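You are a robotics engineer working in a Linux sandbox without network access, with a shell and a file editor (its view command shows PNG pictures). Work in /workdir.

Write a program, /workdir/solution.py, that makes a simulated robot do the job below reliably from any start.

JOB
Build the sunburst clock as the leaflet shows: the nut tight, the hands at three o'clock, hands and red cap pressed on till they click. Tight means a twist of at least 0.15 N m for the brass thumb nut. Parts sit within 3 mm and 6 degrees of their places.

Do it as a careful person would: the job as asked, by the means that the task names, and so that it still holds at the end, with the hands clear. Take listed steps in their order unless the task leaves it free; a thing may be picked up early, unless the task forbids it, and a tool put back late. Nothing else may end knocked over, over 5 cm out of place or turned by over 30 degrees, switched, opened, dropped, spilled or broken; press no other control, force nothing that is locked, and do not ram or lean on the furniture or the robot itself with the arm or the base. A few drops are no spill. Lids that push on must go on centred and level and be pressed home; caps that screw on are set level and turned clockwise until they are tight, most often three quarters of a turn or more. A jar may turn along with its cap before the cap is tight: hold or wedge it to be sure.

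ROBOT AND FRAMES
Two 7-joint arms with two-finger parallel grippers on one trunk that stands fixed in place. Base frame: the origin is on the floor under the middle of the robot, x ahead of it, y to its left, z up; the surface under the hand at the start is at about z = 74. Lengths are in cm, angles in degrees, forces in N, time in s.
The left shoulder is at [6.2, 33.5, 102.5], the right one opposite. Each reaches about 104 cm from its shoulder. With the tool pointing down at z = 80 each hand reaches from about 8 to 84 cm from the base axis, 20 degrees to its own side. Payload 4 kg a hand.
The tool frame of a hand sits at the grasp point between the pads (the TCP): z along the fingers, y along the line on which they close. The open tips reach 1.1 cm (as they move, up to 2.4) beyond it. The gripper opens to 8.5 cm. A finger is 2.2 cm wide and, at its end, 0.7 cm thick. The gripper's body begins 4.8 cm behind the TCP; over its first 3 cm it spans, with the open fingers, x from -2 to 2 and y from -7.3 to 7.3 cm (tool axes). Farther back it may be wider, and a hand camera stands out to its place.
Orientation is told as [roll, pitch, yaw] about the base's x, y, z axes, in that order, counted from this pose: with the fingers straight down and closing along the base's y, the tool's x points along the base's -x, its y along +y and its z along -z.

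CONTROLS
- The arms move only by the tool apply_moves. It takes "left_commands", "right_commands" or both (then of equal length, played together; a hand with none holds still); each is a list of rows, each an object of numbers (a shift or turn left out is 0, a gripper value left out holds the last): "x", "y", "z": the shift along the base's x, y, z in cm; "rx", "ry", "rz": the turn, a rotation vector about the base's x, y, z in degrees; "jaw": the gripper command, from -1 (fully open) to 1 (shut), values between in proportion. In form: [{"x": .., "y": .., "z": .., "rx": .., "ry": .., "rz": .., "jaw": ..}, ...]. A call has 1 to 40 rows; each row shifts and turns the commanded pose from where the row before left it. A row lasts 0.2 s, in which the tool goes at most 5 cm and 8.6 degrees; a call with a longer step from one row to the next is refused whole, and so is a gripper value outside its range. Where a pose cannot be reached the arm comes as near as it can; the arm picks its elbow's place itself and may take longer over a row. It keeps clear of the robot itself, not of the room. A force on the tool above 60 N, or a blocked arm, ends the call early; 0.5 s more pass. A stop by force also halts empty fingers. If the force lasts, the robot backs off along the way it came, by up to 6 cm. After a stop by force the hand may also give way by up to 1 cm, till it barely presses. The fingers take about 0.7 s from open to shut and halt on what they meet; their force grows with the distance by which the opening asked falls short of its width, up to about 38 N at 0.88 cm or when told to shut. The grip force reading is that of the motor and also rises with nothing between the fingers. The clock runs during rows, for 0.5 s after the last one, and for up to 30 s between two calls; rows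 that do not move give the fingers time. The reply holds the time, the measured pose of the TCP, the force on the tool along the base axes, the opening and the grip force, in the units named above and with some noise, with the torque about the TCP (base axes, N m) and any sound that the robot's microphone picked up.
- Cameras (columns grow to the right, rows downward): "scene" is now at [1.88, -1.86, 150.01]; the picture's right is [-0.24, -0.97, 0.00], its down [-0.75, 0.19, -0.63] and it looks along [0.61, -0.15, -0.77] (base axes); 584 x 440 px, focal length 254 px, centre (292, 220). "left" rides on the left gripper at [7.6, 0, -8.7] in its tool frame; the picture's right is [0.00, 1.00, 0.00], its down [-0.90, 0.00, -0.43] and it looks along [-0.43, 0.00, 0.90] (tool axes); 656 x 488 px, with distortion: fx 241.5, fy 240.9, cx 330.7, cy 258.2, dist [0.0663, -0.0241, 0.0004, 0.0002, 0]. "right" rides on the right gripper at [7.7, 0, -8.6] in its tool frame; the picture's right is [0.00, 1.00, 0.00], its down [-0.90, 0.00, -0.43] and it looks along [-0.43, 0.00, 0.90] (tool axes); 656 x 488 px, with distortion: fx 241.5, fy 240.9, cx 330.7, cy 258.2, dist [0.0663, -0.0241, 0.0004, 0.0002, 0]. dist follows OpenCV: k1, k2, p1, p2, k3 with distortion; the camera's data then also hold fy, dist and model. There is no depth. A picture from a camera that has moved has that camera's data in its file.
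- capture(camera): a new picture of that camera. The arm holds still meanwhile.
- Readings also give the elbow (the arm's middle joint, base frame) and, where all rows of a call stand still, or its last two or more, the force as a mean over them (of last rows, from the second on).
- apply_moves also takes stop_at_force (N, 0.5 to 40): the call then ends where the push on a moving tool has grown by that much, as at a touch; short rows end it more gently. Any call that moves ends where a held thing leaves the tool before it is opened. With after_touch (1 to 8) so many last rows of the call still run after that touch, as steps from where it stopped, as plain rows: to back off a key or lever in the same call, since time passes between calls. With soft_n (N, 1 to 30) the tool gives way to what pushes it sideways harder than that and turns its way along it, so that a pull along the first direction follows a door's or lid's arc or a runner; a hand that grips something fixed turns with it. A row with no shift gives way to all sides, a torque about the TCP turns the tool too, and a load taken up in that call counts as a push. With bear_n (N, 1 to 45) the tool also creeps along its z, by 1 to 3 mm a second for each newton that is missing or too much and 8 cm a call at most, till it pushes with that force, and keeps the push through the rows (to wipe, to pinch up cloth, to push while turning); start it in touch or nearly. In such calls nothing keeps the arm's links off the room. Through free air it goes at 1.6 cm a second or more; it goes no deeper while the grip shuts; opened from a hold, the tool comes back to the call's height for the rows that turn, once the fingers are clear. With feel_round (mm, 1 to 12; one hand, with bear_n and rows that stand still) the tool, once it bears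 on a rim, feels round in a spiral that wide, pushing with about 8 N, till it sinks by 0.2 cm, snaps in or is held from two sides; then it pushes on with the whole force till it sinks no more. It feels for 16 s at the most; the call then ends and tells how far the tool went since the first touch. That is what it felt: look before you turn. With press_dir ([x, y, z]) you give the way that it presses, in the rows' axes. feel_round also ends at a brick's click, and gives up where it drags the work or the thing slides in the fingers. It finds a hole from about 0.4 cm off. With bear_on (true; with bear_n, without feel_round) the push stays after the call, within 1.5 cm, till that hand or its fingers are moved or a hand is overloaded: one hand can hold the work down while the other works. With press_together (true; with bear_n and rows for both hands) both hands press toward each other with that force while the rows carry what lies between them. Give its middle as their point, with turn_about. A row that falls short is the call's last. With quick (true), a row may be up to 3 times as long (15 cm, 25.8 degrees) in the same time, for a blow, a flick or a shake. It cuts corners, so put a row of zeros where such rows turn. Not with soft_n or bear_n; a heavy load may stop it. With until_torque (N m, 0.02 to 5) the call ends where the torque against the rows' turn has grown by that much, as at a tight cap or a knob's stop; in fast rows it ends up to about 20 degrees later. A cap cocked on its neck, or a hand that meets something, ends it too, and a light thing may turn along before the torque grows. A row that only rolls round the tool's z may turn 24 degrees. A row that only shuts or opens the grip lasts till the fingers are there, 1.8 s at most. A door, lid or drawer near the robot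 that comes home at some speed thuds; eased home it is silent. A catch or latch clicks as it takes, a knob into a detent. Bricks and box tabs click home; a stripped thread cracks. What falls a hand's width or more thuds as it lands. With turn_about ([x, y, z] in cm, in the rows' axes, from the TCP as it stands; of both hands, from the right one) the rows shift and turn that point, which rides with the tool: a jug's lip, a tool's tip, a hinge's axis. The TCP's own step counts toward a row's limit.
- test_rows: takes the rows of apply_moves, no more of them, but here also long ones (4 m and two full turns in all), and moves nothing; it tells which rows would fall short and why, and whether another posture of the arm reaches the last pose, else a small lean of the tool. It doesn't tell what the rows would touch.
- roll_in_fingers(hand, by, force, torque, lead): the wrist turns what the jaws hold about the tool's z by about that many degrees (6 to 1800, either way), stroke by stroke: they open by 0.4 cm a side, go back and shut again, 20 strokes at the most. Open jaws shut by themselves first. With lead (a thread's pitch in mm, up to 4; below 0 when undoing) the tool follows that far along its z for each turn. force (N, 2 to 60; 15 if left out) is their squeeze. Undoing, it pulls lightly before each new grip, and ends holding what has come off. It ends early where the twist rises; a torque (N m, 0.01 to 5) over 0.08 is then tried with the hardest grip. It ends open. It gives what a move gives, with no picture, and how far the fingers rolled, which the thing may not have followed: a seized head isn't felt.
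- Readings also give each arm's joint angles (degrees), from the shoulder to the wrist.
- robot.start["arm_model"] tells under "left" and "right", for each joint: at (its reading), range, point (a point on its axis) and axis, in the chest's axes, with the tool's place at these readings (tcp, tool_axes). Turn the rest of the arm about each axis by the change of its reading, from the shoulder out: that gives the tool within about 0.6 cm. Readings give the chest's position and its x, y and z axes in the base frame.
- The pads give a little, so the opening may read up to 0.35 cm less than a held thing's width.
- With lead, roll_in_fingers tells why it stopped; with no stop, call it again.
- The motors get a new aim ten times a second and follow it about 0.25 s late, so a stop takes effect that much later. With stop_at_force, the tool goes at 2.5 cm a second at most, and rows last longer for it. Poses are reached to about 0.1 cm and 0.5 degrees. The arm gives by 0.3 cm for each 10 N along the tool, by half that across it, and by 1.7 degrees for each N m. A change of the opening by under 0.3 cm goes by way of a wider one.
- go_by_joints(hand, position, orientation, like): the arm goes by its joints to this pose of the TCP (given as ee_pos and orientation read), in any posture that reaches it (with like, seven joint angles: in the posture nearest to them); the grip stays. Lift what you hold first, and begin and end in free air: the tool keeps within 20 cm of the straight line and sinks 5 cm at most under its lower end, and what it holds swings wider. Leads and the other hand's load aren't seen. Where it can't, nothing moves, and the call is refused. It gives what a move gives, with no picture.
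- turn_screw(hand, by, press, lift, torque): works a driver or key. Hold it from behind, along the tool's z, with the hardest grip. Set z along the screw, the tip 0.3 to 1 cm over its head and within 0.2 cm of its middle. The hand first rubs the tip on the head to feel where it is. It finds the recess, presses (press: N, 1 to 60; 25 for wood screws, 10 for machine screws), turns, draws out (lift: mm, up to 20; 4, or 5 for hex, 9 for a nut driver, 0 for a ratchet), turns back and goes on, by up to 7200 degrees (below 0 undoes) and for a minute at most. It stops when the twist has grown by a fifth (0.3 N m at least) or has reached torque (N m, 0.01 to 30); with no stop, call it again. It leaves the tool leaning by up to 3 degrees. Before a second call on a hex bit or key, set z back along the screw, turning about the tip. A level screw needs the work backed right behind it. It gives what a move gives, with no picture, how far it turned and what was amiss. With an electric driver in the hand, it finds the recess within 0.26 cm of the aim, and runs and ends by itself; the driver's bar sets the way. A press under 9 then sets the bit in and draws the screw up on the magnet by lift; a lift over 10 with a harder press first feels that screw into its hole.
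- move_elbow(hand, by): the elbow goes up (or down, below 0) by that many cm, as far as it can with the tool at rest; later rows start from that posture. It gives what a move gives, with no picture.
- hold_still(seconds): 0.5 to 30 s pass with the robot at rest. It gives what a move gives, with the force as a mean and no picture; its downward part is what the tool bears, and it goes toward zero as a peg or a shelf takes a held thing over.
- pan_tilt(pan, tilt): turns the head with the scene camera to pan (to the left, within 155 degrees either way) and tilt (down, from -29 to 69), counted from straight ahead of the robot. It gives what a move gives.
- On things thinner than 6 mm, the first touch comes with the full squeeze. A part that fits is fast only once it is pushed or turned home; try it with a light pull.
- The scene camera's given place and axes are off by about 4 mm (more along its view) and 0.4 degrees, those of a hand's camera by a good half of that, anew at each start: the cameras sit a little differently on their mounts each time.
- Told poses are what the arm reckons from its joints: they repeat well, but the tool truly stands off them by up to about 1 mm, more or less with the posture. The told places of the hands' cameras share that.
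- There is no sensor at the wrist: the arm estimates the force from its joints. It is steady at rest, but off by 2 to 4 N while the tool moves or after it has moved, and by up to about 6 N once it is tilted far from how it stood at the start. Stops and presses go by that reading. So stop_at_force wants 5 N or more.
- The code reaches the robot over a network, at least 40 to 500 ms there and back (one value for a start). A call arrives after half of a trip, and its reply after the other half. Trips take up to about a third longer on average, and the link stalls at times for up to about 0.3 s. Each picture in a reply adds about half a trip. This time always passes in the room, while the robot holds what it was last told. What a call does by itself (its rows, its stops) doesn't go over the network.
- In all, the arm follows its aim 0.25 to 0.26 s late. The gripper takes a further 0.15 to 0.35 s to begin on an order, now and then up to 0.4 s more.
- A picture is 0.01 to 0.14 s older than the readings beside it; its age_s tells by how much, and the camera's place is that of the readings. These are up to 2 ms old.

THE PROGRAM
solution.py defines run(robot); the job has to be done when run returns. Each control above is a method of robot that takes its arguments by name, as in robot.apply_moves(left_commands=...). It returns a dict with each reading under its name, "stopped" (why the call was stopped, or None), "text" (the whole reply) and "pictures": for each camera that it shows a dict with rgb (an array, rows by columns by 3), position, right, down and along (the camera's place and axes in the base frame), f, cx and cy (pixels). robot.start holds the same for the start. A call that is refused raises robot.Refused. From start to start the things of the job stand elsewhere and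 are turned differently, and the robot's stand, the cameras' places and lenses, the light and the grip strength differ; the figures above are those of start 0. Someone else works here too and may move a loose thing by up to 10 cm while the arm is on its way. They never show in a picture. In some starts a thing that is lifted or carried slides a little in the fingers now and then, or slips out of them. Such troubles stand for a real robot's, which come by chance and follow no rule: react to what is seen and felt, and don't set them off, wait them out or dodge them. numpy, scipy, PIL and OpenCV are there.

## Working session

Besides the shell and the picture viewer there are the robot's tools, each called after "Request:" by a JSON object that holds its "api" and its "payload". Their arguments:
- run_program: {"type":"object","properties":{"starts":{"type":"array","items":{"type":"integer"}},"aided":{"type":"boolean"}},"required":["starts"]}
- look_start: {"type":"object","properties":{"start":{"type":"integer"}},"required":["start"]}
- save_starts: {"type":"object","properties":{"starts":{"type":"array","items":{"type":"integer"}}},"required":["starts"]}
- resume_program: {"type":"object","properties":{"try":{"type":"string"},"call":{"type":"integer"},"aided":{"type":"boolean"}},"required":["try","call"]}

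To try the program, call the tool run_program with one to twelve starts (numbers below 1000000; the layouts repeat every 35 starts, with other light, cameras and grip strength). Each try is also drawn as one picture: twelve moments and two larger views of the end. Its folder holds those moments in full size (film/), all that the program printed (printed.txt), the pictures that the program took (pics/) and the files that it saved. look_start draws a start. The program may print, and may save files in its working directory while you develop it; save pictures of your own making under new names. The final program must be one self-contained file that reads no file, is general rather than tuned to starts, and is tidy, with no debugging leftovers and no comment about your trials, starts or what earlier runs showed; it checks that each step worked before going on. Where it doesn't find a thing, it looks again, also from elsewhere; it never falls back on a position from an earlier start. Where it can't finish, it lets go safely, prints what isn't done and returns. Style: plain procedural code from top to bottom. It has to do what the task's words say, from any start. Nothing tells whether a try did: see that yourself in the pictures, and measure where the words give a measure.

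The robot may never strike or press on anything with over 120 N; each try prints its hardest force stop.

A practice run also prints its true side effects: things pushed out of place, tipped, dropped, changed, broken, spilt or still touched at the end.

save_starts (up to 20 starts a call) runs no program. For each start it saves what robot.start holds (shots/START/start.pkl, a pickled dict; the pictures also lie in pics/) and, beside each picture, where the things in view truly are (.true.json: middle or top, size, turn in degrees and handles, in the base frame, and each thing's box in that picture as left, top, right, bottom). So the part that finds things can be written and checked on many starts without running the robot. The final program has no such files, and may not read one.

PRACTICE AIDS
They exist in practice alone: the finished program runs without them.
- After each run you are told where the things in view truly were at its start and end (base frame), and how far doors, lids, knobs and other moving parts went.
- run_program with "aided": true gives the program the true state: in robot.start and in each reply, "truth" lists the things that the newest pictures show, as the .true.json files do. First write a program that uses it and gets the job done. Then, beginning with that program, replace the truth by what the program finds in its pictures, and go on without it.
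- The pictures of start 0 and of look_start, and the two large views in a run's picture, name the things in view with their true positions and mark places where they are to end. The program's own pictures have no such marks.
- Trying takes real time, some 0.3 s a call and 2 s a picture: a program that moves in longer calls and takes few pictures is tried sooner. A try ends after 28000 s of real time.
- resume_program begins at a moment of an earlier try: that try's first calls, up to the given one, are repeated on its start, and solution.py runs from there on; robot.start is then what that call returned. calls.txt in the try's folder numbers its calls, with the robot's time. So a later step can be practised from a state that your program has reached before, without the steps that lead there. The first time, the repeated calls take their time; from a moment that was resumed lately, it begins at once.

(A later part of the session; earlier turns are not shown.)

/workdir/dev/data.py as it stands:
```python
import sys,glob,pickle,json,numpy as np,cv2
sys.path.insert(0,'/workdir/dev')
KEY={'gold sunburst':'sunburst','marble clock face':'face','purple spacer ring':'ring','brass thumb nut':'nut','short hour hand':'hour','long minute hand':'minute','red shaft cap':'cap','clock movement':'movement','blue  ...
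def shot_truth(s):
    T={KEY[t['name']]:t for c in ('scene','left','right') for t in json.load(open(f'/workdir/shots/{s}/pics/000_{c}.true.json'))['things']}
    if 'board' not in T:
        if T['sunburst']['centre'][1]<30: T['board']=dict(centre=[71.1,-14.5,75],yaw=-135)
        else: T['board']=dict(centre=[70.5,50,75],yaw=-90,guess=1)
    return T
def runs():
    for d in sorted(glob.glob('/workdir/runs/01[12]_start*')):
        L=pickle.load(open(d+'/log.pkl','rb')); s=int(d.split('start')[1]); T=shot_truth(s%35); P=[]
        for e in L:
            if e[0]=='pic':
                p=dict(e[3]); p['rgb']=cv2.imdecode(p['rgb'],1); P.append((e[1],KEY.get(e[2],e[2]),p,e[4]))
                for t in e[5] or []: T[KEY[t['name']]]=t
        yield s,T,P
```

```bash
cd /workdir && cmp solution.py dev/final_051.py && wc -l solution.py && ls dev/src && cat dev/mk.sh && ls runs | tail -15
```

```text
1375 solution.py
a_head.py
b_see.py
c_arm.py
d_look.py
e_plan.py
f_job.py
z_log.py
#!/bin/bash
cd /workdir/dev
if [ "$1" = final ]; then cat src/[a-y]_*.py > ../solution.py; else cat src/[a-z]_*.py > ../solution.py; fi
python3 -m py_compile ../solution.py && wc -l ../solution.py; rm -rf ../__pycache__
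053_start70020
053_start70021
053_start70022
053_start70023
054_start70024
054_start70025
054_start70026
054_start70027
054_start70028
054_start70029
054_start70030
054_start70031
054_start70032
054_start70033
054_start70034
```

```bash
cd /workdir && cat dev/src/f_job.py
```

```text
# ---------------------------------------------------------------- handling the parts

def holding(name):
    return abs(reading("grip_width") - PARTS[name].width) < 0.35 and reading("gripper_force") > 5


def take_hold(name, grasp):
    """Shut the fingers on the part, after a last look from just above it."""
    part = PARTS[name]
    S.failed.append(S.where[name] @ grasp)
    travel(raised(S.where[name] @ grasp, 3), opening_for(name))
    T, score = refine(name, [look()], S.where[name], LYING)
    if score < 0.35 or apart(T, S.where[name]) > 0.6:
        raise Trouble(f"the {part.title} is no longer where it was")
    S.where[name] = T
    if move(T @ grasp, 0.5, stop_at_force=10) and (tool() - T @ grasp)[2, 3] > 0.3:
        raise Trouble(f"the fingers met something on their way to the {part.title}")
    set_fingers(0)
    if not holding(name):
        raise Trouble(f"the fingers missed the {part.title}")
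    S.failed.pop()
    S.load, S.hold = name, inverse(tool()) @ T
    S.hold[1, 3] -= min(apply(S.hold, part.handles), key=np.linalg.norm)[1]


def draw_clear():
    """Draw a load that lies under the sunburst's rays out from there."""
    room = room_from_sunburst(S.load, load_pose())
    if "sunburst" in S.done and room < 0.3 and load_pose()[2, 3] < BOARD_TOP + 0.8:
        way_out = (0.5 - room) * away_from_clock(load_pose())
        move(level_pose(*way_out[:2], 0.15) @ aimed(), 0.3, stop_at_force=10)


def check_load():
    """See how the load sits in the fingers."""
    part, view = PARTS[S.load], look()
    spread = (0.5, 0.5, 0.5, 5, 5, 5) if part.plate else (0.3, 0.3, 0.03, 0.01, 0.01, 10)
    handle = apply(view.tool, min(apply(S.hold, part.handles), key=np.linalg.norm))
    T, score = refine_turned(S.load, [view], view.tool @ S.hold, handle, spread)
    slid, slid_score = refine(S.load, [view], T, (0.4, 0.4, 0.4, 0.01, 0.01, 10))
    if slid_score > score + 0.15 and abs(slid[2, 3] - T[2, 3]) < 0.8:
        T, score = slid, slid_score
    if not holding(S.load) or score < 0.25:
        raise Trouble(f"the {part.title} is not in the fingers as it should be")
    S.hold = inverse(view.tool) @ T


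def line_up(target):
    """Correct the tool's pose till the load is seen at the target."""
    for _ in range(3):
        check_load()
        miss = inverse(target) @ aimed() @ S.hold
        if move(target @ inverse(S.hold), 0.5, 2, stop_at_force=12):
            raise Trouble(f"the {PARTS[S.load].title} cannot be lined up")
        if np.linalg.norm(miss[:2, 3]) < 0.15 and np.linalg.norm(turn_of(miss[:3, :3])) < 1.5:
            return


def lower(target, force):
    """Lower the load to the target, or till it bears with this force. Tells how far above it is."""
    move(target @ inverse(S.hold), 0.25, 2, stop_at_force=force)
    return load_pose()[2, 3] - target[2, 3]


def let_go():
    """Open the fingers a little and draw the hand up."""
    if S.load:
        S.where[S.load], S.load = load_pose(), None
    set_fingers(min(reading("grip_width") + 1.3, OPEN))
    move(raised(aimed(), 3))


def set_down(place):
    travel(raised(place, 1) @ inverse(S.hold))
    check_load()
    lower(place, 6)
    let_go()


def thread_on(name, seat):
    """Bring the load over the shaft and down along it."""
    part = PARTS[name]
    if not on_shaft(load_pose()):
        above = raised(seat, SPINDLE + 0.5 - part.seat)
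        travel(above @ inverse(S.hold))
        line_up(above)
    if part.marks:
        nearly = raised(seat, 3.3 - part.seat if part.plate else 0.7)
        if lower(nearly, 8) < 0.3:
            line_up(nearly)
    end = raised(seat, THREAD * (name == "nut"))
    lower(raised(end, 0 if part.plate else -1.2), 8)
    for _ in range(0 if part.plate else 2):
        if load_pose()[2, 3] > end[2, 3] + 0.35:
            send([{}] * 3, bear_n=4, feel_round=4)
            lower(raised(end, -1.2), 8)
    if load_pose()[2, 3] > end[2, 3] + 0.45:
        raise Trouble(f"the {part.title} does not go down the shaft")


def has_clicked():
    """Whether the part being mounted has snapped in since it last popped off."""
    return any(sound in S.heard.split("pop")[-1] for sound in ("snap", "click"))


def press_home(name):
    """Press the load on till it clicks and let it go. If it is not fast then, press on its top."""
    if not has_clicked():
        move(raised(aimed(), -1.8), 0.1, stop_at_force=16)
    let_go()
    if not has_clicked():
        top = raised(seat_of(name), PARTS[name].height + tip_length(0.9))[:3, 3]
        onto = pose(aimed()[:3, :3], top)
        set_fingers(0.9)
        move(raised(onto, 2))
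        move(raised(onto, -1.2), 0.15, stop_at_force=16)
        move(raised(onto, 3))
    if not has_clicked():
        raise Trouble(f"the {PARTS[name].title} did not click")


def twist_nut():
    """Turn the nut a little with the hardest grip and tell the twist that it then stands.

    The arm's estimate wanders while it moves, so the twist is the estimate's drop as the fingers open.
    """
    set_fingers(0)
    if not holding("nut"):
        raise Trouble("the fingers missed the thumb nut")
    move(aimed() @ level_pose(0, 0, 0, 4), 1, 2)
    loaded = reading("moment")[2]
    set_fingers(PARTS["nut"].width + 0.8)
    return loaded - reading("moment")[2]


def tighten():
    """Run the nut down its thread, then go on in short strokes till it has often stood well over TIGHT.

    The wrist starts from the middle of its range, so that it is free to turn clockwise.
    The fingers drive the nut only where they meet its flats, so some strokes do little;
    a weak grip goes through all the strokes and has to reach TIGHT in two of them.
    """
    nut = PARTS["nut"]
    rolls = 6 if load_pose()[2, 3] > seat_of("nut")[2, 3] + THREAD / 2 else 0
    S.where["nut"], S.load = seat_of("nut"), None
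    ready = raised(pose(DOWN, seat_of("nut")[:3, 3]), 0.4 + tip_length(nut.width))
    ready = ready @ level_pose(0, 0, 0, 160 - posture(S.hand, ready)[1])
    set_fingers(nut.width + 1.2)
    for _ in range(rolls):
        move(ready, 1, 8)
        if note(S.robot.roll_in_fingers(hand=S.hand, by=720, force=15, torque=0.2, lead=10 * PITCH), True):
            break
    move(raised(ready, -0.15), 1, 8)
    twists = []
    while len(twists) < 28 and sum(twist > TIGHT + 0.07 for twist in twists) < 4:
        twists.append(twist_nut())
    if sorted(twists)[-2] < TIGHT:
        raise Trouble("the thumb nut does not get tight")


def look_at_clock(name):
    """Two views of the place of this part."""
    span, views = PARTS[name].span, []
    for roll in (225, 135):
        go_to_see(seat_of(name)[:3, 3], roll, [0.9 + 0.2 * span, 0, 8.4 + 0.4 * span])
        views.append(look())
    return views


def is_seated(name, views, least=0.25, askew=3.6):
    """Whether the part sits in its place. On the shaft, it also tells where the shaft now stands."""
    seat = seat_of(name)
    T, score = refine_turned(name, views, seat, seat[:3, 3], FREE if PARTS[name].plate else SLIDING)
    if score < least or apart(T, seat) > 0.45:
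        return False
    S.where[name] = T
    S.where["movement"][:2, 3] = T[:2, 3]
    level = abs(T[2, 3] - seat[2, 3]) < (0.45 if name == "nut" else 0.25)  # the nut's height is hard to see
    return level and np.linalg.norm(turn_of(seat[:3, :3].T @ T[:3, :3])) < askew


def follow_face():
    """Tightening drags the face round a little; let the hands' places go along with it."""
    seat = seat_of("face")
    T, score = refine_turned("face", look_at_clock("face"), seat, seat[:3, 3], SLIDING)
    if score < 0.4:
        return False
    drag = yaw_of(inverse(seat) @ T)
    S.where["movement"] = S.where["movement"] @ level_pose(0, 0, 0, drag - np.clip(drag / 2, -1.5, 1.5))
    return True


def recover(trouble):
    """Put down what is still held and draw the open hand up; straighten out an arm that got stuck."""
    if S.load and (not on_shaft(load_pose()) or load_pose()[2, 3] > BOARD_TOP + SPINDLE - 0.5):
        S.where[S.load] = load_pose()
        goals = [raised(T, 1) @ inverse(S.hold) for _, T in free_places(S.load)]
        for goal in [T for T in goals if np.isfinite(effort(S.hand, S.load, T[None], 3)[0])][:1]:
            with suppress(Trouble):
                travel(goal)
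    if S.load:
        with suppress(Trouble):
            lower(raised(load_pose(), TABLE_TOP - load_pose()[2, 3]), 6)
    let_go()
    if str(trouble) == OUT_OF_REACH:
        move(raised(aimed(), 8), 3)
        move(pose(aimed()[:3, :3], rest_pose(S.hand)[:3, 3]), 3)
        unfold()


def bring(name, to_clock):
    """One go at moving the part: to its seat if it can be, else to a handier place."""
    inspect(name)
    if tilt_of(S.where[name]) > 60 and not PARTS[name].marks:
        hand, grasp, goal = plan_righting(name)
    elif to_clock or room_from_sunburst(name, S.where[name]) < 1.3:
        hand, grasp, goal = plan(name, to_clock)
    else:
        return True
    use(hand)
    take_hold(name, grasp)
    draw_clear()
    check_load()
    if not on_shaft(goal):
        set_down(goal)
        return False
    thread_on(name, goal)
    if name == "nut":
        tighten()
    if PARTS[name].clicks:
        press_home(name)
    else:
        let_go()
    return is_seated(name, look_at_clock(name))


def persist(step, *arguments):
    """Repeat a step till it has worked, or give it up."""
    reason, S.troubles = "it does not come out right", 0
    for _ in range(12):
        try:
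            if step(*arguments):
                return
        except (Trouble, S.robot.Refused) as trouble:
            reason, S.troubles = trouble, S.troubles + 1
            recover(trouble)
    raise Trouble(reason)


def run(robot):
    """Find the kit, clear the room that the sunburst needs, mount the parts in order and check the clock."""
    vars(S).update(robot=robot, reply=robot.start, where={}, done=[], failed=[], troubles=0, load=None,
                   heard="", aim={}, lens={}, mount={}, bias={}, drift={})
    for S.hand in SIDE:
        S.lens[S.hand] = inverse(told_tool()) @ make_view(robot.start["pictures"][S.hand]).camera
        S.bias[S.hand] = S.drift[S.hand] = np.eye(4)
        S.aim[S.hand] = told_tool()
    try:
        for S.hand in SIDE:
            unfold()
        persist(find_movement)
        persist(survey, ORDER)
        for name in ORDER:
            if name not in S.where or room_from_sunburst(name, S.where[name]) < 2:
                persist(bring, name, False)
        for name in ORDER:
            S.heard = ""
            persist(bring, name, True)
            S.done.append(name)
            if name == "nut":
                persist(follow_face)
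        views = look_at_clock("minute")
        for name in ("sunburst", "face", "hour", "minute"):
            if not is_seated(name, views, 0.2, 5.5):
                S.done.remove(name)
        if S.done != ORDER:
            raise Trouble("it has not stayed in its place")
    except (Trouble, robot.Refused) as trouble:
        print(f"Not done: {', '.join(PARTS[name].title for name in ORDER if name not in S.done)}; {trouble}.")
    if "movement" in S.where:
        with suppress(Trouble, robot.Refused):
            go_to_see(seat_of("cap")[:3, 3], 180, [4, 0, 16])
```

```bash
cd /workdir && cat dev/src/d_look.py; cat dev/src/z_log.py; cat dev/t43.py; cat dev/t45.py
```

```text
# ---------------------------------------------------------------- looking

def take_picture():
    """A picture of the hand's camera, placed where the arm reckons it to be."""
    view = make_view(S.robot.capture(camera=S.hand)["pictures"][S.hand])
    view.told = told_tool() @ S.lens[S.hand]
    view.camera = S.bias[S.hand] @ view.told @ S.mount.get(S.hand, np.eye(4))
    view.tool, view.width = S.bias[S.hand] @ told_tool(), reading("grip_width")
    sort_colours(view)
    return view


def look():
    """A picture placed by the board's grid, which also tells how far the arm's readings are off."""
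    view = take_picture()
    reckoned = view.camera
    enough = locate_camera(view, 0.12) > 30
    correction = view.camera @ inverse(reckoned)
    if not enough or np.linalg.norm((correction @ view.tool - view.tool)[:3, 3]) > 0.45:
        correction = np.eye(4)
    view.camera, view.tool = correction @ reckoned, correction @ view.tool
    S.drift[S.hand] = correction @ S.bias[S.hand]
    return view


def go_to_see(point, roll, offset):
    """Bring the point to this offset in the tool's frame, leaning no more than the reach requires."""
    outward = unit((point - SHOULDER[S.hand]) * [1, 1, 0])
    yaw = np.degrees(np.arctan2(outward[1], outward[0])) + SIDE[S.hand] * roll
    for lean in range(0, 65, 5):
        axes = turn(lean * np.cross(outward, UP)) @ turn(yaw * UP) @ DOWN
        T = pose(axes, point - axes @ offset)
        T = raised(T, max(3 - clearance(T, gripper_discs(OPEN), 2.0), BOARD_TOP + SPINDLE + 3.5 - T[2, 3], 0))
        if posture(S.hand, T)[0] < 70.5:
            break
    travel(T, OPEN)


def find_board():
    """Turn the head till the board is seen."""
    pan, tilt = S.reply["head pan, tilt"]
    for more in (0, 30, -30, 60, -60):
        S.reply = S.robot.pan_tilt(pan=pan + more, tilt=tilt)
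        S.board, share = board_in(make_view(S.robot.capture(camera="scene")["pictures"]["scene"]))
        if share > 0.5:
            return
    raise Trouble("the project board is not to be seen")


def circle_round(point):
    """Three pictures of a point on the board, with the hand rolled a third of a turn between them."""
    views = []
    for roll in (60, 180, 300):
        go_to_see(point, roll + 12 * (S.troubles % 3), [0, 0, 14])
        views.append(take_picture())
    return views


def calibrate(views):
    """From views placed by the grid, work out how the camera truly sits on the hand."""
    if min([locate_camera(view, 0.4) for view in views]) < 30:
        raise Trouble("the board's grid is not to be seen")

    def unpack(p):
        return nudged(np.eye(4), np.r_[p[:3], 0, 0, p[3]], S.board[:3, 3]), pose(turn(p[7:]), p[4:7])

    def misfit(p):
        bias, mount = unpack(p)
        errors = [inverse(view.camera) @ bias @ view.told @ mount for view in views]
        return np.concatenate([np.r_[E[:3, 3] / 0.04, turn_of(E[:3, :3]) / 0.1] for E in errors]
                              + [p / [1, 1, 0.05, 2, 0.25, 0.25, 0.25, 0.3, 0.3, 0.3]])

    fit = least_squares(misfit, np.zeros(10))
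    if np.abs(fit.fun).max() > 8:
        raise Trouble("the views of the grid disagree")
    S.bias[S.hand], S.mount[S.hand] = unpack(fit.x)


def find_movement():
    """Fix the board's place by the movement in its cradle, and measure the movement."""
    find_board()
    S.hand = S.main = min(SIDE, key=lambda hand: np.linalg.norm(S.board[:3, 3] - SHOULDER[hand]))
    S.bias[S.hand], S.mount = np.eye(4), {}
    views = circle_round(apply(S.board, [0, -1, 0]))
    sightings = [T for T, score in (detect("movement", view) for view in views) if score > 0.35]
    if len(sightings) < 2:
        raise Trouble("the movement is not to be seen")
    place = np.mean([T[:3, 3] for T in sightings], 0)
    S.board = pose(S.board[:3, :3], place) @ inverse(CRADLE)
    calibrate(views)
    T, score = refine("movement", views, S.board @ CRADLE, LYING)
    if score < 0.35 or apart(T, S.board @ CRADLE) > 0.6:
        raise Trouble("the movement is not in its cradle")
    S.where["movement"] = quarter_turn(views, T, 2.4, pin_shine)[0]
    return True


def use(hand):
    """Go on with this arm; the other one makes room."""
    if hand != S.hand:
        travel(rest_pose(S.hand))
        S.hand = hand
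    if hand not in S.mount:
        spots = apply(S.board, [[x, -4, 0] for x in range(-32, 33, 4)])
        calibrate(circle_round(min(spots, key=lambda spot: np.linalg.norm(spot - SHOULDER[hand]))))


def survey(names):
    """Look over the board, from other sides too, till these parts are found."""
    best = {name: 0.28 if PARTS[name].plate else 0.42 for name in names}
    for roll, y in ((180, 0), (110, -8), (250, 8)):
        for x in (0, 26, -28):
            use(S.main)
            go_to_see(apply(S.board, [x, y, 0]), roll, [6, 0, 22])
            view = look()
            for name in names:
                T, score = detect(name, view)
                if score > best[name]:
                    S.where[name], best[name] = T, score
        if all(name in S.where for name in names):
            break
    return True


def inspect(name):
    """Measure from close by and from two sides how the part lies; search for it where it has gone."""
    span = PARTS[name].span
    for rolls in ((225, 135), (270, 180), (90, 180), (135, 225)):
        if name not in S.where:
            survey([name])
        views, sightings = [], []
        for roll in rolls if name in S.where else ():
            place = S.where[name][:3, 3]
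            distance = {hand: np.linalg.norm((place - SHOULDER[hand])[:2]) for hand in SIDE}
            use(S.main if distance[S.main] < 86 else min(SIDE, key=distance.get))
            go_to_see(place, roll, [0.9 + 0.37 * span, 0, 8.4 + 0.5 * span])
            view = look()
            T, score = detect(name, view)
            if score > (0.25 if PARTS[name].plate else 0.4):
                S.where[name] = T
                views.append(view)
                sightings.append(T)
        if len(views) == 2:
            T, score = measure(name, views, sightings)
            if score > 0.45:
                S.where[name] = T
                return
        if not views:
            S.where.pop(name, None)
    raise Trouble(f"the {PARTS[name].title} is not to be found")


# ---- development logging
import pickle, time, traceback
_KEY={'gold sunburst':'sunburst','marble clock face':'face','purple spacer ring':'ring','brass thumb nut':'nut','short hour hand':'hour','long minute hand':'minute','red shaft cap':'cap','clock movement':'movement'}
_D=SimpleNamespace(truth={},calls=0,views=[],depth=0,lines=[],last={},handled=None)
def _p(*a):
    line=' '.join(str(x) for x in a); _D.lines.append('%3d %5.0f '%(_D.calls,S.reply.get('t',0))+'  '*_D.depth+line)
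def _true(name):
    t=_D.truth.get(name)
    if not t: return None
    return t
def _cmp(name,T):
    t=_true(name); c=apply(T,{'hour':(1.4,0,.4),'minute':(0,2.25,.4),'sunburst':(0,0,.85),'face':(0,0,.85),'movement':(0,0,3.5)}.get(name,(0,0,PARTS[name].height/2)))
    s='%s yaw %.1f tilt %.1f'%(c.round(2),yaw_of(T),tilt_of(T))
    if t: s+=' | true %s %s %s err %s'%(t['centre'],t['yaw'],t['tilt'],(c-t['centre']).round(2))
    return s
class _Proxy:
    def __init__(self,r): self._r=r; self.start=r.start; self.Refused=r.Refused
    def __getattr__(self,k):
        f=getattr(self._r,k)
        def g(**a):
            _D.calls+=1
            try: r=f(**a)
            except self._r.Refused as e: _p('REFUSED',k,e); raise
            if k=='capture':
                _D.truth={_KEY.get(t['name']):t for t in r.get('truth') or []}
                for n,t in _D.truth.items():
                    if n in _D.last and n and n!=_D.handled and np.linalg.norm(np.subtract(t['centre'],_D.last[n][0]))>0.8:
                        _p('MOVED',n,_D.last[n][0],'call',_D.last[n][1],'->',t['centre'],t['tilt'])
                    _D.last[n]=(t['centre'],_D.calls)
                if not S.load and _D.handled in _D.truth: _D.handled=None
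            if S.load: _D.handled=S.load
            if r.get(S.hand+'_gripper_force',0)>10: _D.g=r[S.hand+'_gripper_force']
            if k=='capture': pass
            elif r.get('stopped') or r.get('heard') or k=='roll_in_fingers':
                _p('~',k[:5],str(r.get('stopped')).split(';')[0].replace('the force on the tool changed by as much as was asked','force').replace('stopped in ',''),r.get('heard'),r.get('fingers rolled',''),r[S.hand+'_ee_pos'],'F',r[S.hand+'_force'],'M',r[S.hand+'_moment'],'w',r[S.hand+'_grip_width'])
            return r
        return g
def _wrap(name,after=None,quiet=False):
    f=globals()[name]
    def g(*a,**k):
        if not quiet: _p(name,*[x for x in a if isinstance(x,(str,bool,int))]); _D.depth+=1
        try: r=f(*a,**k)
        except Trouble as e:
            if not getattr(e,'shown',0): _p('TROUBLE',e); e.shown=1
            raise
        finally:
            if not quiet: _D.depth-=1
        if after:
            t=after(r,*a)
            if t: _p(' ',name,'->',t)
        return r
    globals()[name]=g
def _keep(v,*a):
    d=(v.tool@inverse(S.bias[S.hand]@v.told@inverse(S.lens[S.hand])))
    _D.views.append(dict(call=_D.calls,hand=S.hand,camera=v.camera,tool=v.tool,width=v.width,truth=_D.truth,load=S.load,hold=getattr(S,'hold',None),where=dict(S.where),done=list(S.done),board=S.board))
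    _D.drift=(apply(d,v.tool[:3,3])-v.tool[:3,3]).round(2)
def _rq(r,name,*a): _D.q=r[1]
_wrap('look',_keep,True); _wrap('refine',_rq,True); _wrap('refine_turned',_rq,True)
_wrap('unfold',lambda r:str(reading('joint angles')),True)
_wrap('find_board',lambda r:'%s %.0f'%(S.board[:3,3],yaw_of(S.board)),True)
_wrap('calibrate',lambda r,v:'%s bias %s %.2f mount %s %s'%(S.hand,(apply(S.bias[S.hand],S.board[:3,3])-S.board[:3,3]).round(2),yaw_of(S.bias[S.hand]),S.mount[S.hand][:3,3].round(2),turn_of(S.mount[S.hand][:3,:3]).round(2)),True)
_wrap('find_movement',lambda r,*a:_cmp('movement',S.where['movement'])+' q %.2f board yaw %.1f'%(_D.q,yaw_of(S.board)),True)
_wrap('survey',lambda r,n:str({k:apply(inverse(S.board),S.where[k][:3,3])[:2].round().tolist() if k in S.where else None for k in n}),True)
_wrap('measure',lambda r,n,*a:_cmp(n,r[0])+' q %.2f'%r[1],True)
_wrap('plan',lambda r,n,c:'%s lean %.0f roll %.0f %s'%(r[0],np.degrees(np.arccos(min(1,-r[1][2,2]))),posture(r[0],S.where[n]@r[1])[2],'seat' if on_shaft(r[2]) else apply(inverse(S.board),r[2][:3,3])[:2].round()),True)
_wrap('plan_righting',lambda r,n:'%s roll %.0f to %s'%(r[0],posture(r[0],S.where[n]@r[1])[2],apply(inverse(S.board),r[2][:3,3])[:2].round()),True)
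_wrap('take_hold',lambda r,n,g:'w %s q %.2f drift %s'%(reading('grip_width'),_D.q,_D.drift),True)
def _held(r):
    h=min(apply(S.hold,PARTS[S.load].handles),key=np.linalg.norm)
    return _cmp(S.load,load_pose())+' q %.2f h %s d %s'%(_D.q,h.round(2),_D.drift)
_wrap('check_load',_held,True)
_wrap('lower',lambda r,*a:'gap %.2f z %.2f'%(r,load_pose()[2,3]),True)
_wrap('is_seated',lambda r,n,*a:str(r)+' '+_cmp(n,S.where[n])+' q %.2f'%_D.q,True)
_wrap('twist_nut',lambda r:'%.2f g %s'%(r,_D.g),True)
_wrap('inspect',None,True); _wrap('go_to_see',None,True)
for _n in ('bring','recover','tighten','press_home','set_down'): _wrap(_n)
_run=run
def run(robot):
    t0=time.process_time()
    try: _run(_Proxy(robot))
    except Exception: _D.lines.append(traceback.format_exc()); print(traceback.format_exc()[-600:])
    finally:
        open('log.txt','w').write('\n'.join(_D.lines)+'\n'); pickle.dump(_D.views,open('views.pkl','wb'))
        print('done',S.done,'t %.0f cpu %.0f calls %d'%(S.reply.get('t',0),time.process_time()-t0,_D.calls)); print('\n'.join([' '.join(l.split())[:110] for l in _D.lines if 'TROUBLE' in l or 'REFUSED' in l or '-> False' in l or 'MOVED' in l if 'slipped' not in l and 'drop' not in l][:5]))
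import sys,glob,itertools
for d in sorted(glob.glob(f'/workdir/runs/{sys.argv[1]}_*')):
    C=[l.split() for l in open(d+'/calls.txt')]
    k=[c[3] for c in C]; rolls=[i for i,x in enumerate(k) if x=='roll_in_fingers']
    runs=[(len(list(g))) for x,g in itertools.groupby(k[rolls[-1]+1:]) if x=='apply_moves']
    print(d.split('start')[1],'calls',len(C),'rolls at',[C[i][0] for i in rolls],'stretches of moves after',[n for n in runs if n>10])
from lib import *
run='054_start70024'
calls=[l.split() for l in open(f'/workdir/runs/{run}/calls.txt')]; caps=[int(c[0]) for c in calls if c[3]=='capture']
files=sorted([f[:-5] for f in glob.glob(f'/workdir/runs/{run}/pics/*.json') if not f.endswith('.true.json') and '/000_' not in f],key=lambda f:int(f.split('/')[-1].split('_')[0])); m=dict(zip(caps,files))
S.board=level_pose(71.086,-14.486,74.8,-135); S.where={'movement':level_pose(72.5,-15.95,74.8,-135)}; S.done=['sunburst','face','ring']; S.troubles=0
def get(c):
    d=json.load(open(m[c]+'.json')); d['rgb']=cv2.imread(m[c]+'.png')[:,:,::-1]; w=make_view(d); sort_colours(w); locate_camera(w,0.4); locate_camera(w,0.12); return w
ims=[]
for cs in ((235,238),(241,244),(259,262),(421,424),(504,507)):
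    ws=[get(c) for c in cs]; seat=seat_of('nut'); T,q=refine('nut',ws,seat,SLIDING)
    print(cs,(T-seat)[:3,3].round(2),round(q,2),[round(match('nut',[w],T),2) for w in ws]); ims+=[label(crop(w,'nut',T,200),'%d'%c) for w,c in zip(ws,cs)]
    S.where['nut']=seat; d=[detect('nut',w) for w in ws]; print('   detect',[((x[0]-seat)[:3,3].round(2),round(x[1],2)) for x in d])
    T,q=measure('nut',ws,[x[0] for x in d]); print('   measure',(T-seat)[:3,3].round(2),round(tilt_of(T)),round(q,2))
sheet(ims,4)
```

```bash
cd /workdir && ls runs/054_start70024 && sed -n 225,300p runs/054_start70024/calls.txt | cut -c1-260
```

```text
calls.txt
film
film.png
pics
printed.txt
solution.py
225 638.3 s apply_moves
226 640.0 s apply_moves
227 641.3 s apply_moves
228 642.7 s apply_moves
229 644.6 s apply_moves
230 645.9 s apply_moves
231 651.2 s apply_moves
232 651.4 s capture
233 653.0 s apply_moves
234 657.1 s apply_moves
235 657.3 s capture
236 658.9 s apply_moves
237 663.0 s apply_moves
238 663.3 s capture
239 665.1 s apply_moves
240 669.1 s apply_moves
241 669.4 s capture
242 671.3 s apply_moves
243 675.7 s apply_moves
244 676.0 s capture
245 678.6 s apply_moves
246 680.2 s apply_moves
247 680.4 s capture
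248 682.3 s apply_moves
249 684.1 s apply_moves
250 685.6 s apply_moves
251 687.0 s apply_moves
252 688.3 s apply_moves
253 690.2 s apply_moves
254 691.7 s apply_moves
255 694.8 s apply_moves
256 695.0 s capture
257 696.9 s apply_moves
258 701.0 s apply_moves
259 701.2 s capture
260 703.3 s apply_moves
261 707.7 s apply_moves
262 707.9 s capture
263 710.7 s apply_moves
264 712.2 s apply_moves
265 712.5 s capture
266 714.4 s apply_moves
267 716.2 s apply_moves
268 717.8 s apply_moves
269 719.0 s apply_moves
270 720.4 s apply_moves
271 722.3 s apply_moves
272 723.9 s apply_moves
273 727.0 s apply_moves
274 727.2 s capture
275 729.0 s apply_moves
276 733.2 s apply_moves
277 733.4 s capture
278 735.4 s apply_moves
279 739.7 s apply_moves
280 739.9 s capture
281 742.6 s apply_moves
282 744.2 s apply_moves
283 744.4 s capture
284 746.5 s apply_moves
285 748.2 s apply_moves
286 749.8 s apply_moves
287 751.1 s apply_moves
288 752.5 s apply_moves
289 754.4 s apply_moves
290 755.9 s apply_moves
291 759.1 s apply_moves
292 759.3 s capture
293 761.1 s apply_moves
294 765.2 s apply_moves
295 765.4 s capture
296 767.5 s apply_moves
297 771.8 s apply_moves
298 772.1 s capture
299 774.8 s apply_moves
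300 776.1 s apply_moves
```

View /workdir/dev/a.png

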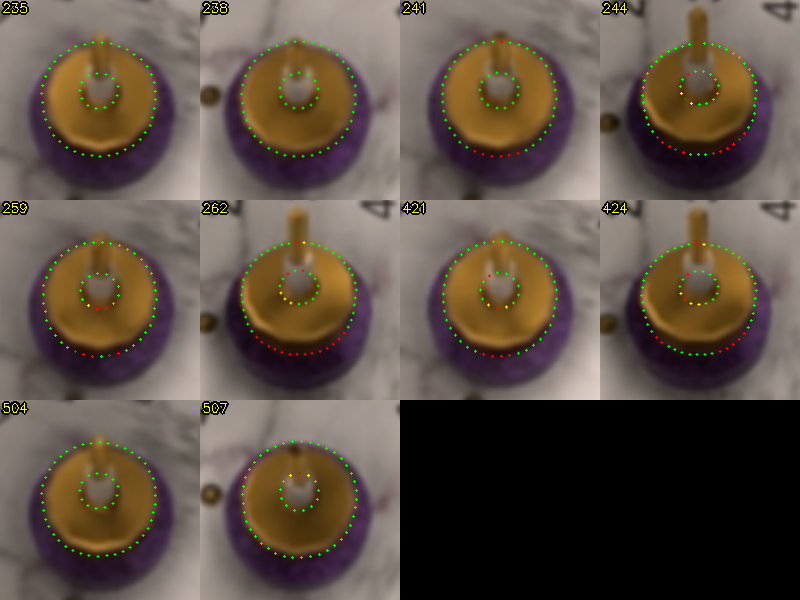

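```bash
cd /workdir && dev/mk.sh && cat dev/lg.sh
```

```text
1461 ../solution.py
#!/bin/bash
# lg.sh run from to [grep -v pattern]
awk -v a=$2 -v b=$3 '$1>=a && $1<=b' /workdir/runs/$1/log.txt | sed -E 's/ +/ /g; s/\[ /[/g; s/ \]/]/g; s/ d \[[^]]*\]//; s/ drift \[[^]]*\]//; s/the commanded pose.*//; s/ -> / /; s/ \((left|right) hand\)//; s/ None//g; s/ yaw / y/; s/ tilt / t/' | cut -d' ' -f1- | cut -c1-200
```

Request:
{"api": "run_program", "payload": {"starts": [70024], "aided": true}}

```text
start 70024: the program ran to its end; ended at 906 s after 351 calls; force stops 0; side effects: none; picture: runs/055_start70024/film.png
truly, at the start (base frame, cm): gold sunburst middle [98.7, 5.1, 75.7], turned -134.0 degrees; marble clock face middle [65.5, -29.5, 75.7], turned -77.0 degrees; purple spacer ring middle [45.1, -35.9, 75.2], turned 22.0 degrees; brass thumb nut middle [43.7, -50.4, 74.4], turned -161.0 degrees; short hour hand middle [48.6, -16.8, 75.2], turned -9.0 degrees; long minute hand middle [49.2, -25.8, 75.2], turned -164.0 degrees; red shaft cap middle [46.7, -30.9, 75.4], turned 133.0 degrees; blue project board middle [71.1, -14.5, 75.0], turned -135.0 degrees; clock movement middle [72.5, -15.9, 78.3], turned -135.0 degrees
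truly, at the end (base frame, cm): gold sunburst middle [72.5, -16.0, 77.3], turned -137.0 degrees; marble clock face middle [72.5, -15.9, 77.8], turned -137.0 degrees; purple spacer ring middle [72.5, -15.9, 77.8], turned 27.0 degrees; brass thumb nut middle [72.5, -16.0, 78.7], turned -179.0 degrees; short hour hand middle [71.5, -16.9, 79.8], turned -137.0 degrees; long minute hand middle [74.0, -17.6, 80.7], turned -136.0 degrees; red shaft cap middle [72.5, -16.0, 81.7], turned 131.0 degrees; clock movement middle [72.5, -16.0, 78.3], turned -135.0 degrees; blue project board middle [71.1, -14.5, 75.0], turned -135.0 degrees; clock leaflet middle [100.0, -28.0, 87.3], turned -140.0 degrees
done ['sunburst', 'face', 'ring', 'nut', 'hour', 'minute', 'cap'] t 906 cpu 56 calls 351
```

```bash
cd /workdir && cp dev/final_051.py solution.py && ls runs/054_start70024/pics | grep png | tr '\n' ' '; echo; grep -n capture runs/054_start70024/calls.txt | awk '{print $1}' | cut -d: -f2 | tr '\n' ' '; echo; sed -n 1,20p runs/054_start70024/calls.txt; sed -n 140,232p runs/054_start70024/calls.txt | awk '{printf "%s:%s:%s ", $1,$2,substr($4,1,4)}'; cat dev/lib.py
```

```text
000_left.png 000_right.png 000_scene.png 006_scene.png 010_right.png 014_right.png 018_right.png 022_right.png 026_right.png 030_right.png 034_right.png 038_right.png 042_right.png 048_right.png 052_right.png 058_left.png 062_left.png 066_left.png 070_left.png 073_left.png 077_left.png 081_left.png 084_left.png 087_left.png 090_left.png 098_left.png 102_left.png 107_right.png 110_right.png 114_right.png 117_right.png 119_right.png 123_right.png 131_right.png 134_right.png 138_right.png 141_right.png 145_right.png 148_right.png 150_right.png 152_right.png 160_right.png 164_right.png 167_right.png 171_right.png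 174_right.png 177_right.png 180_right.png 273_right.png 276_right.png 279_right.png 282_right.png 286_right.png 289_right.png 298_right.png 301_right.png 304_right.png 308_right.png 317_right.png 320_right.png 323_right.png 326_right.png 336_right.png 339_right.png 342_right.png 345_right.png 355_right.png 358_right.png 361_right.png 364_right.png 373_right.png 376_right.png 380_right.png 383_right.png 392_right.png 395_right.png 398_right.png 401_right.png 411_right.png 414_right.png 417_right.png 420_right.png 429_right.png 432_right.png 436_right.png 439_right.png 448_right.png 451_right.png 454_right.png 457_right.png 467_right.png 470_right.png 473_right.png 476_right.png 552_right.png 555_right.png 558_right.png 561_right.png 564_right.png 568_right.png 571_right.png 574_right.png 576_right.png 579_right.png 586_right.png 589_right.png 592_right.png 596_right.png 599_right.png 602_right.png 608_right.png 611_right.png 614_right.png 617_right.png 619_right.png 622_right.png 630_right.png 633_right.png 636_right.png 639_right.png 642_right.png 645_right.png 647_right.png 654_right.png 657_right.png 660_right.png 663_right.png 
4 7 10 13 16 19 22 25 28 31 36 39 43 46 49 52 55 58 61 63 66 68 75 78 82 85 88 91 93 96 103 106 109 112 115 118 120 122 129 132 135 138 141 144 146 232 235 238 241 244 247 256 259 262 265 274 277 280 283 292 295 298 301 310 313 316 319 328 331 334 337 346 349 352 355 364 367 370 373 382 385 388 391 400 403 406 409 418 421 424 427 501 504 507 510 513 516 519 522 524 527 534 537 540 543 546 549 555 558 561 564 566 569 576 579 582 585 588 591 593 600 603 606 609 
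1 11.7 s go_by_joints
2 16.2 s go_by_joints
3 17.5 s pan_tilt
4 17.7 s capture
5 19.9 s apply_moves
6 24.2 s apply_moves
7 24.4 s capture
8 25.9 s apply_moves
9 30.6 s apply_moves
10 30.8 s capture
11 32.4 s apply_moves
12 37.3 s apply_moves
13 37.5 s capture
14 40.1 s apply_moves
15 45.0 s apply_moves
16 45.2 s capture
17 48.5 s apply_moves
18 51.9 s apply_moves
19 52.0 s capture
20 55.2 s apply_moves
140:337.7:appl 141:337.9:capt 142:340.4:appl 143:341.7:appl 144:341.9:capt 145:350.4:appl 146:350.7:capt 147:352.2:appl 148:356.3:appl 149:357.6:appl 150:359.1:appl 151:408.1:roll 152:413.8:appl 153:462.8:roll 154:468.5:appl 155:518.0:roll 156:523.7:appl 157:535.8:roll 158:537.6:appl 159:538.9:appl 160:540.6:appl 161:542.0:appl 162:543.3:appl 163:545.0:appl 164:546.3:appl 165:547.6:appl 166:549.2:appl 167:550.7:appl 168:552.2:appl 169:554.0:appl 170:555.3:appl 171:556.6:appl 172:558.5:appl 173:559.9:appl 174:561.2:appl 175:563.1:appl 176:564.6:appl 177:566.0:appl 178:567.8:appl 179:569.1:appl 180:570.4:appl 181:572.1:appl 182:573.5:appl 183:574.8:appl 184:576.5:appl 185:578.0:appl 186:579.4:appl 187:581.1:appl 188:582.4:appl 189:583.7:appl 190:585.4:appl 191:586.8:appl 192:588.1:appl 193:589.8:appl 194:591.4:appl 195:592.9:appl 196:594.7:appl 197:596.1:appl 198:597.4:appl 199:599.1:appl 200:600.4:appl 201:601.8:appl 202:603.5:appl 203:604.8:appl 204:606.4:appl 205:608.1:appl 206:609.5:appl 207:610.8:appl 208:612.5:appl 209:614.2:appl 210:615.8:appl 211:617.5:appl 212:619.0:appl 213:620.4:appl 214:622.4:appl 215:623.7:appl 216:625.0:appl 217:626.7:appl 218:628.0:appl 219:629.4:appl 220:630.9:appl 221:632.4:appl 222:633.8:appl 223:635.5:appl 224:636.8:appl 225:638.3:appl 226:640.0:appl 227:641.3:appl 228:642.7:appl 229:644.6:appl 230:645.9:appl 231:651.2:appl 232:651.4:capt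 import glob
_ns={}
src=''.join(open(f).read() for f in sorted(glob.glob('/workdir/dev/src/[a-y]_*.py')))
exec(compile(src,'/workdir/dev/all.py','exec'),globals()); open('/workdir/dev/all.py','w').write(src)
from data import *
def true_pose(name,t):
    T=level_pose(*t['centre'][:2],t['centre'][2]-{'sunburst':.85,'face':.85,'movement':3.5}.get(name,PARTS[name].height/2),t['yaw'])
    return T@level_pose(*{'hour':(-1.4,0),'minute':(0,-2.25)}.get(name,(0,0)),0)
def board_pose(t):
    c=t['centre'][:2]
    if t['yaw']==-135: c=[71.086,-14.486]
    return level_pose(*c,74.8,t['yaw'])
def drawn(view,items,zoom=1,box=None):
    im=np.clip(view.rgb,0,255).astype(np.uint8)
    x0,y0,x1,y1=box or (0,0,im.shape[1],im.shape[0])
    im=cv2.warpAffine(im,np.array([[zoom,0,-x0*zoom],[0,zoom,-y0*zoom]],float),(int((x1-x0)*zoom),int((y1-y0)*zoom)),flags=cv2.INTER_CUBIC)
    for name,T in items:
        for v,P,n,g,w in edge_marks([view],PARTS[name].shapes,T,2):
            u=project(view,P)
            for a,b,ww in zip(u,u+n*g[:,None],w):
                cv2.circle(im,tuple(np.round((a-[x0,y0])*zoom).astype(int).tolist()),1 if zoom>1.5 else 0,(0,255,0) if ww>0.5 else (255,255,0) if ww>0.2 else (255,0,0),-1)
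    return im[::-1,::-1]
def crop(view,name,T,size=200,half=None):
    u=project(view,apply(T,[0,0,0.4])); h=half or (PARTS[name].span+1)*view.focal[0]/np.linalg.norm(T[:3,3]-view.camera[:3,3])
    return cv2.resize(drawn(view,[(name,T)],size/(2*h),(u[0]-h,u[1]-h,u[0]+h,u[1]+h)),(size,size))
def sheet(ims,cols,path='/workdir/dev/a.png'):
    h=max(i.shape[0] for i in ims); w=max(i.shape[1] for i in ims); W=np.zeros((h*((len(ims)+cols-1)//cols),w*cols,3),np.uint8)
    for k,i in enumerate(ims): W[h*(k//cols):h*(k//cols)+i.shape[0],w*(k%cols):w*(k%cols)+i.shape[1]]=i
    cv2.imwrite(path,W[:,:,::-1])
def label(im,t):
    im=np.ascontiguousarray(im); cv2.putText(im,t,(2,12),0,0.42,(0,0,0),3); cv2.putText(im,t,(2,12),0,0.42,(255,255,0),1); return im
import pickle, json
def load_run(run):
    V=pickle.load(open(f'/workdir/runs/{run}/views.pkl','rb'))
    calls=[l.split() for l in open(f'/workdir/runs/{run}/calls.txt')]
    caps=[int(c[0]) for c in calls if c[3]=='capture']
    files=sorted([f[:-5] for f in glob.glob(f'/workdir/runs/{run}/pics/*.json') if not f.endswith('.true.json') and '/000_' not in f],key=lambda f:int(f.split('/')[-1].split('_')[0]))
    assert len(caps)==len(files),(len(caps),len(files))
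    m=dict(zip(caps,files))
    for v in V: v['file']=m[v['call']]
    return V
def view_of(run,v):
    S.board=v['board']; S.where=dict(v['where']); S.done=list(v['done']); S.load=v['load']; S.hold=v['hold']
    d=json.load(open(v['file']+'.json')); d['rgb']=cv2.imread(v['file']+'.png')[:,:,::-1]
    w=make_view(d); w.told=w.camera; w.camera=v['camera'].copy(); w.tool=v['tool'].copy(); w.width=v['width']; sort_colours(w)
    return w
S.troubles=0
```

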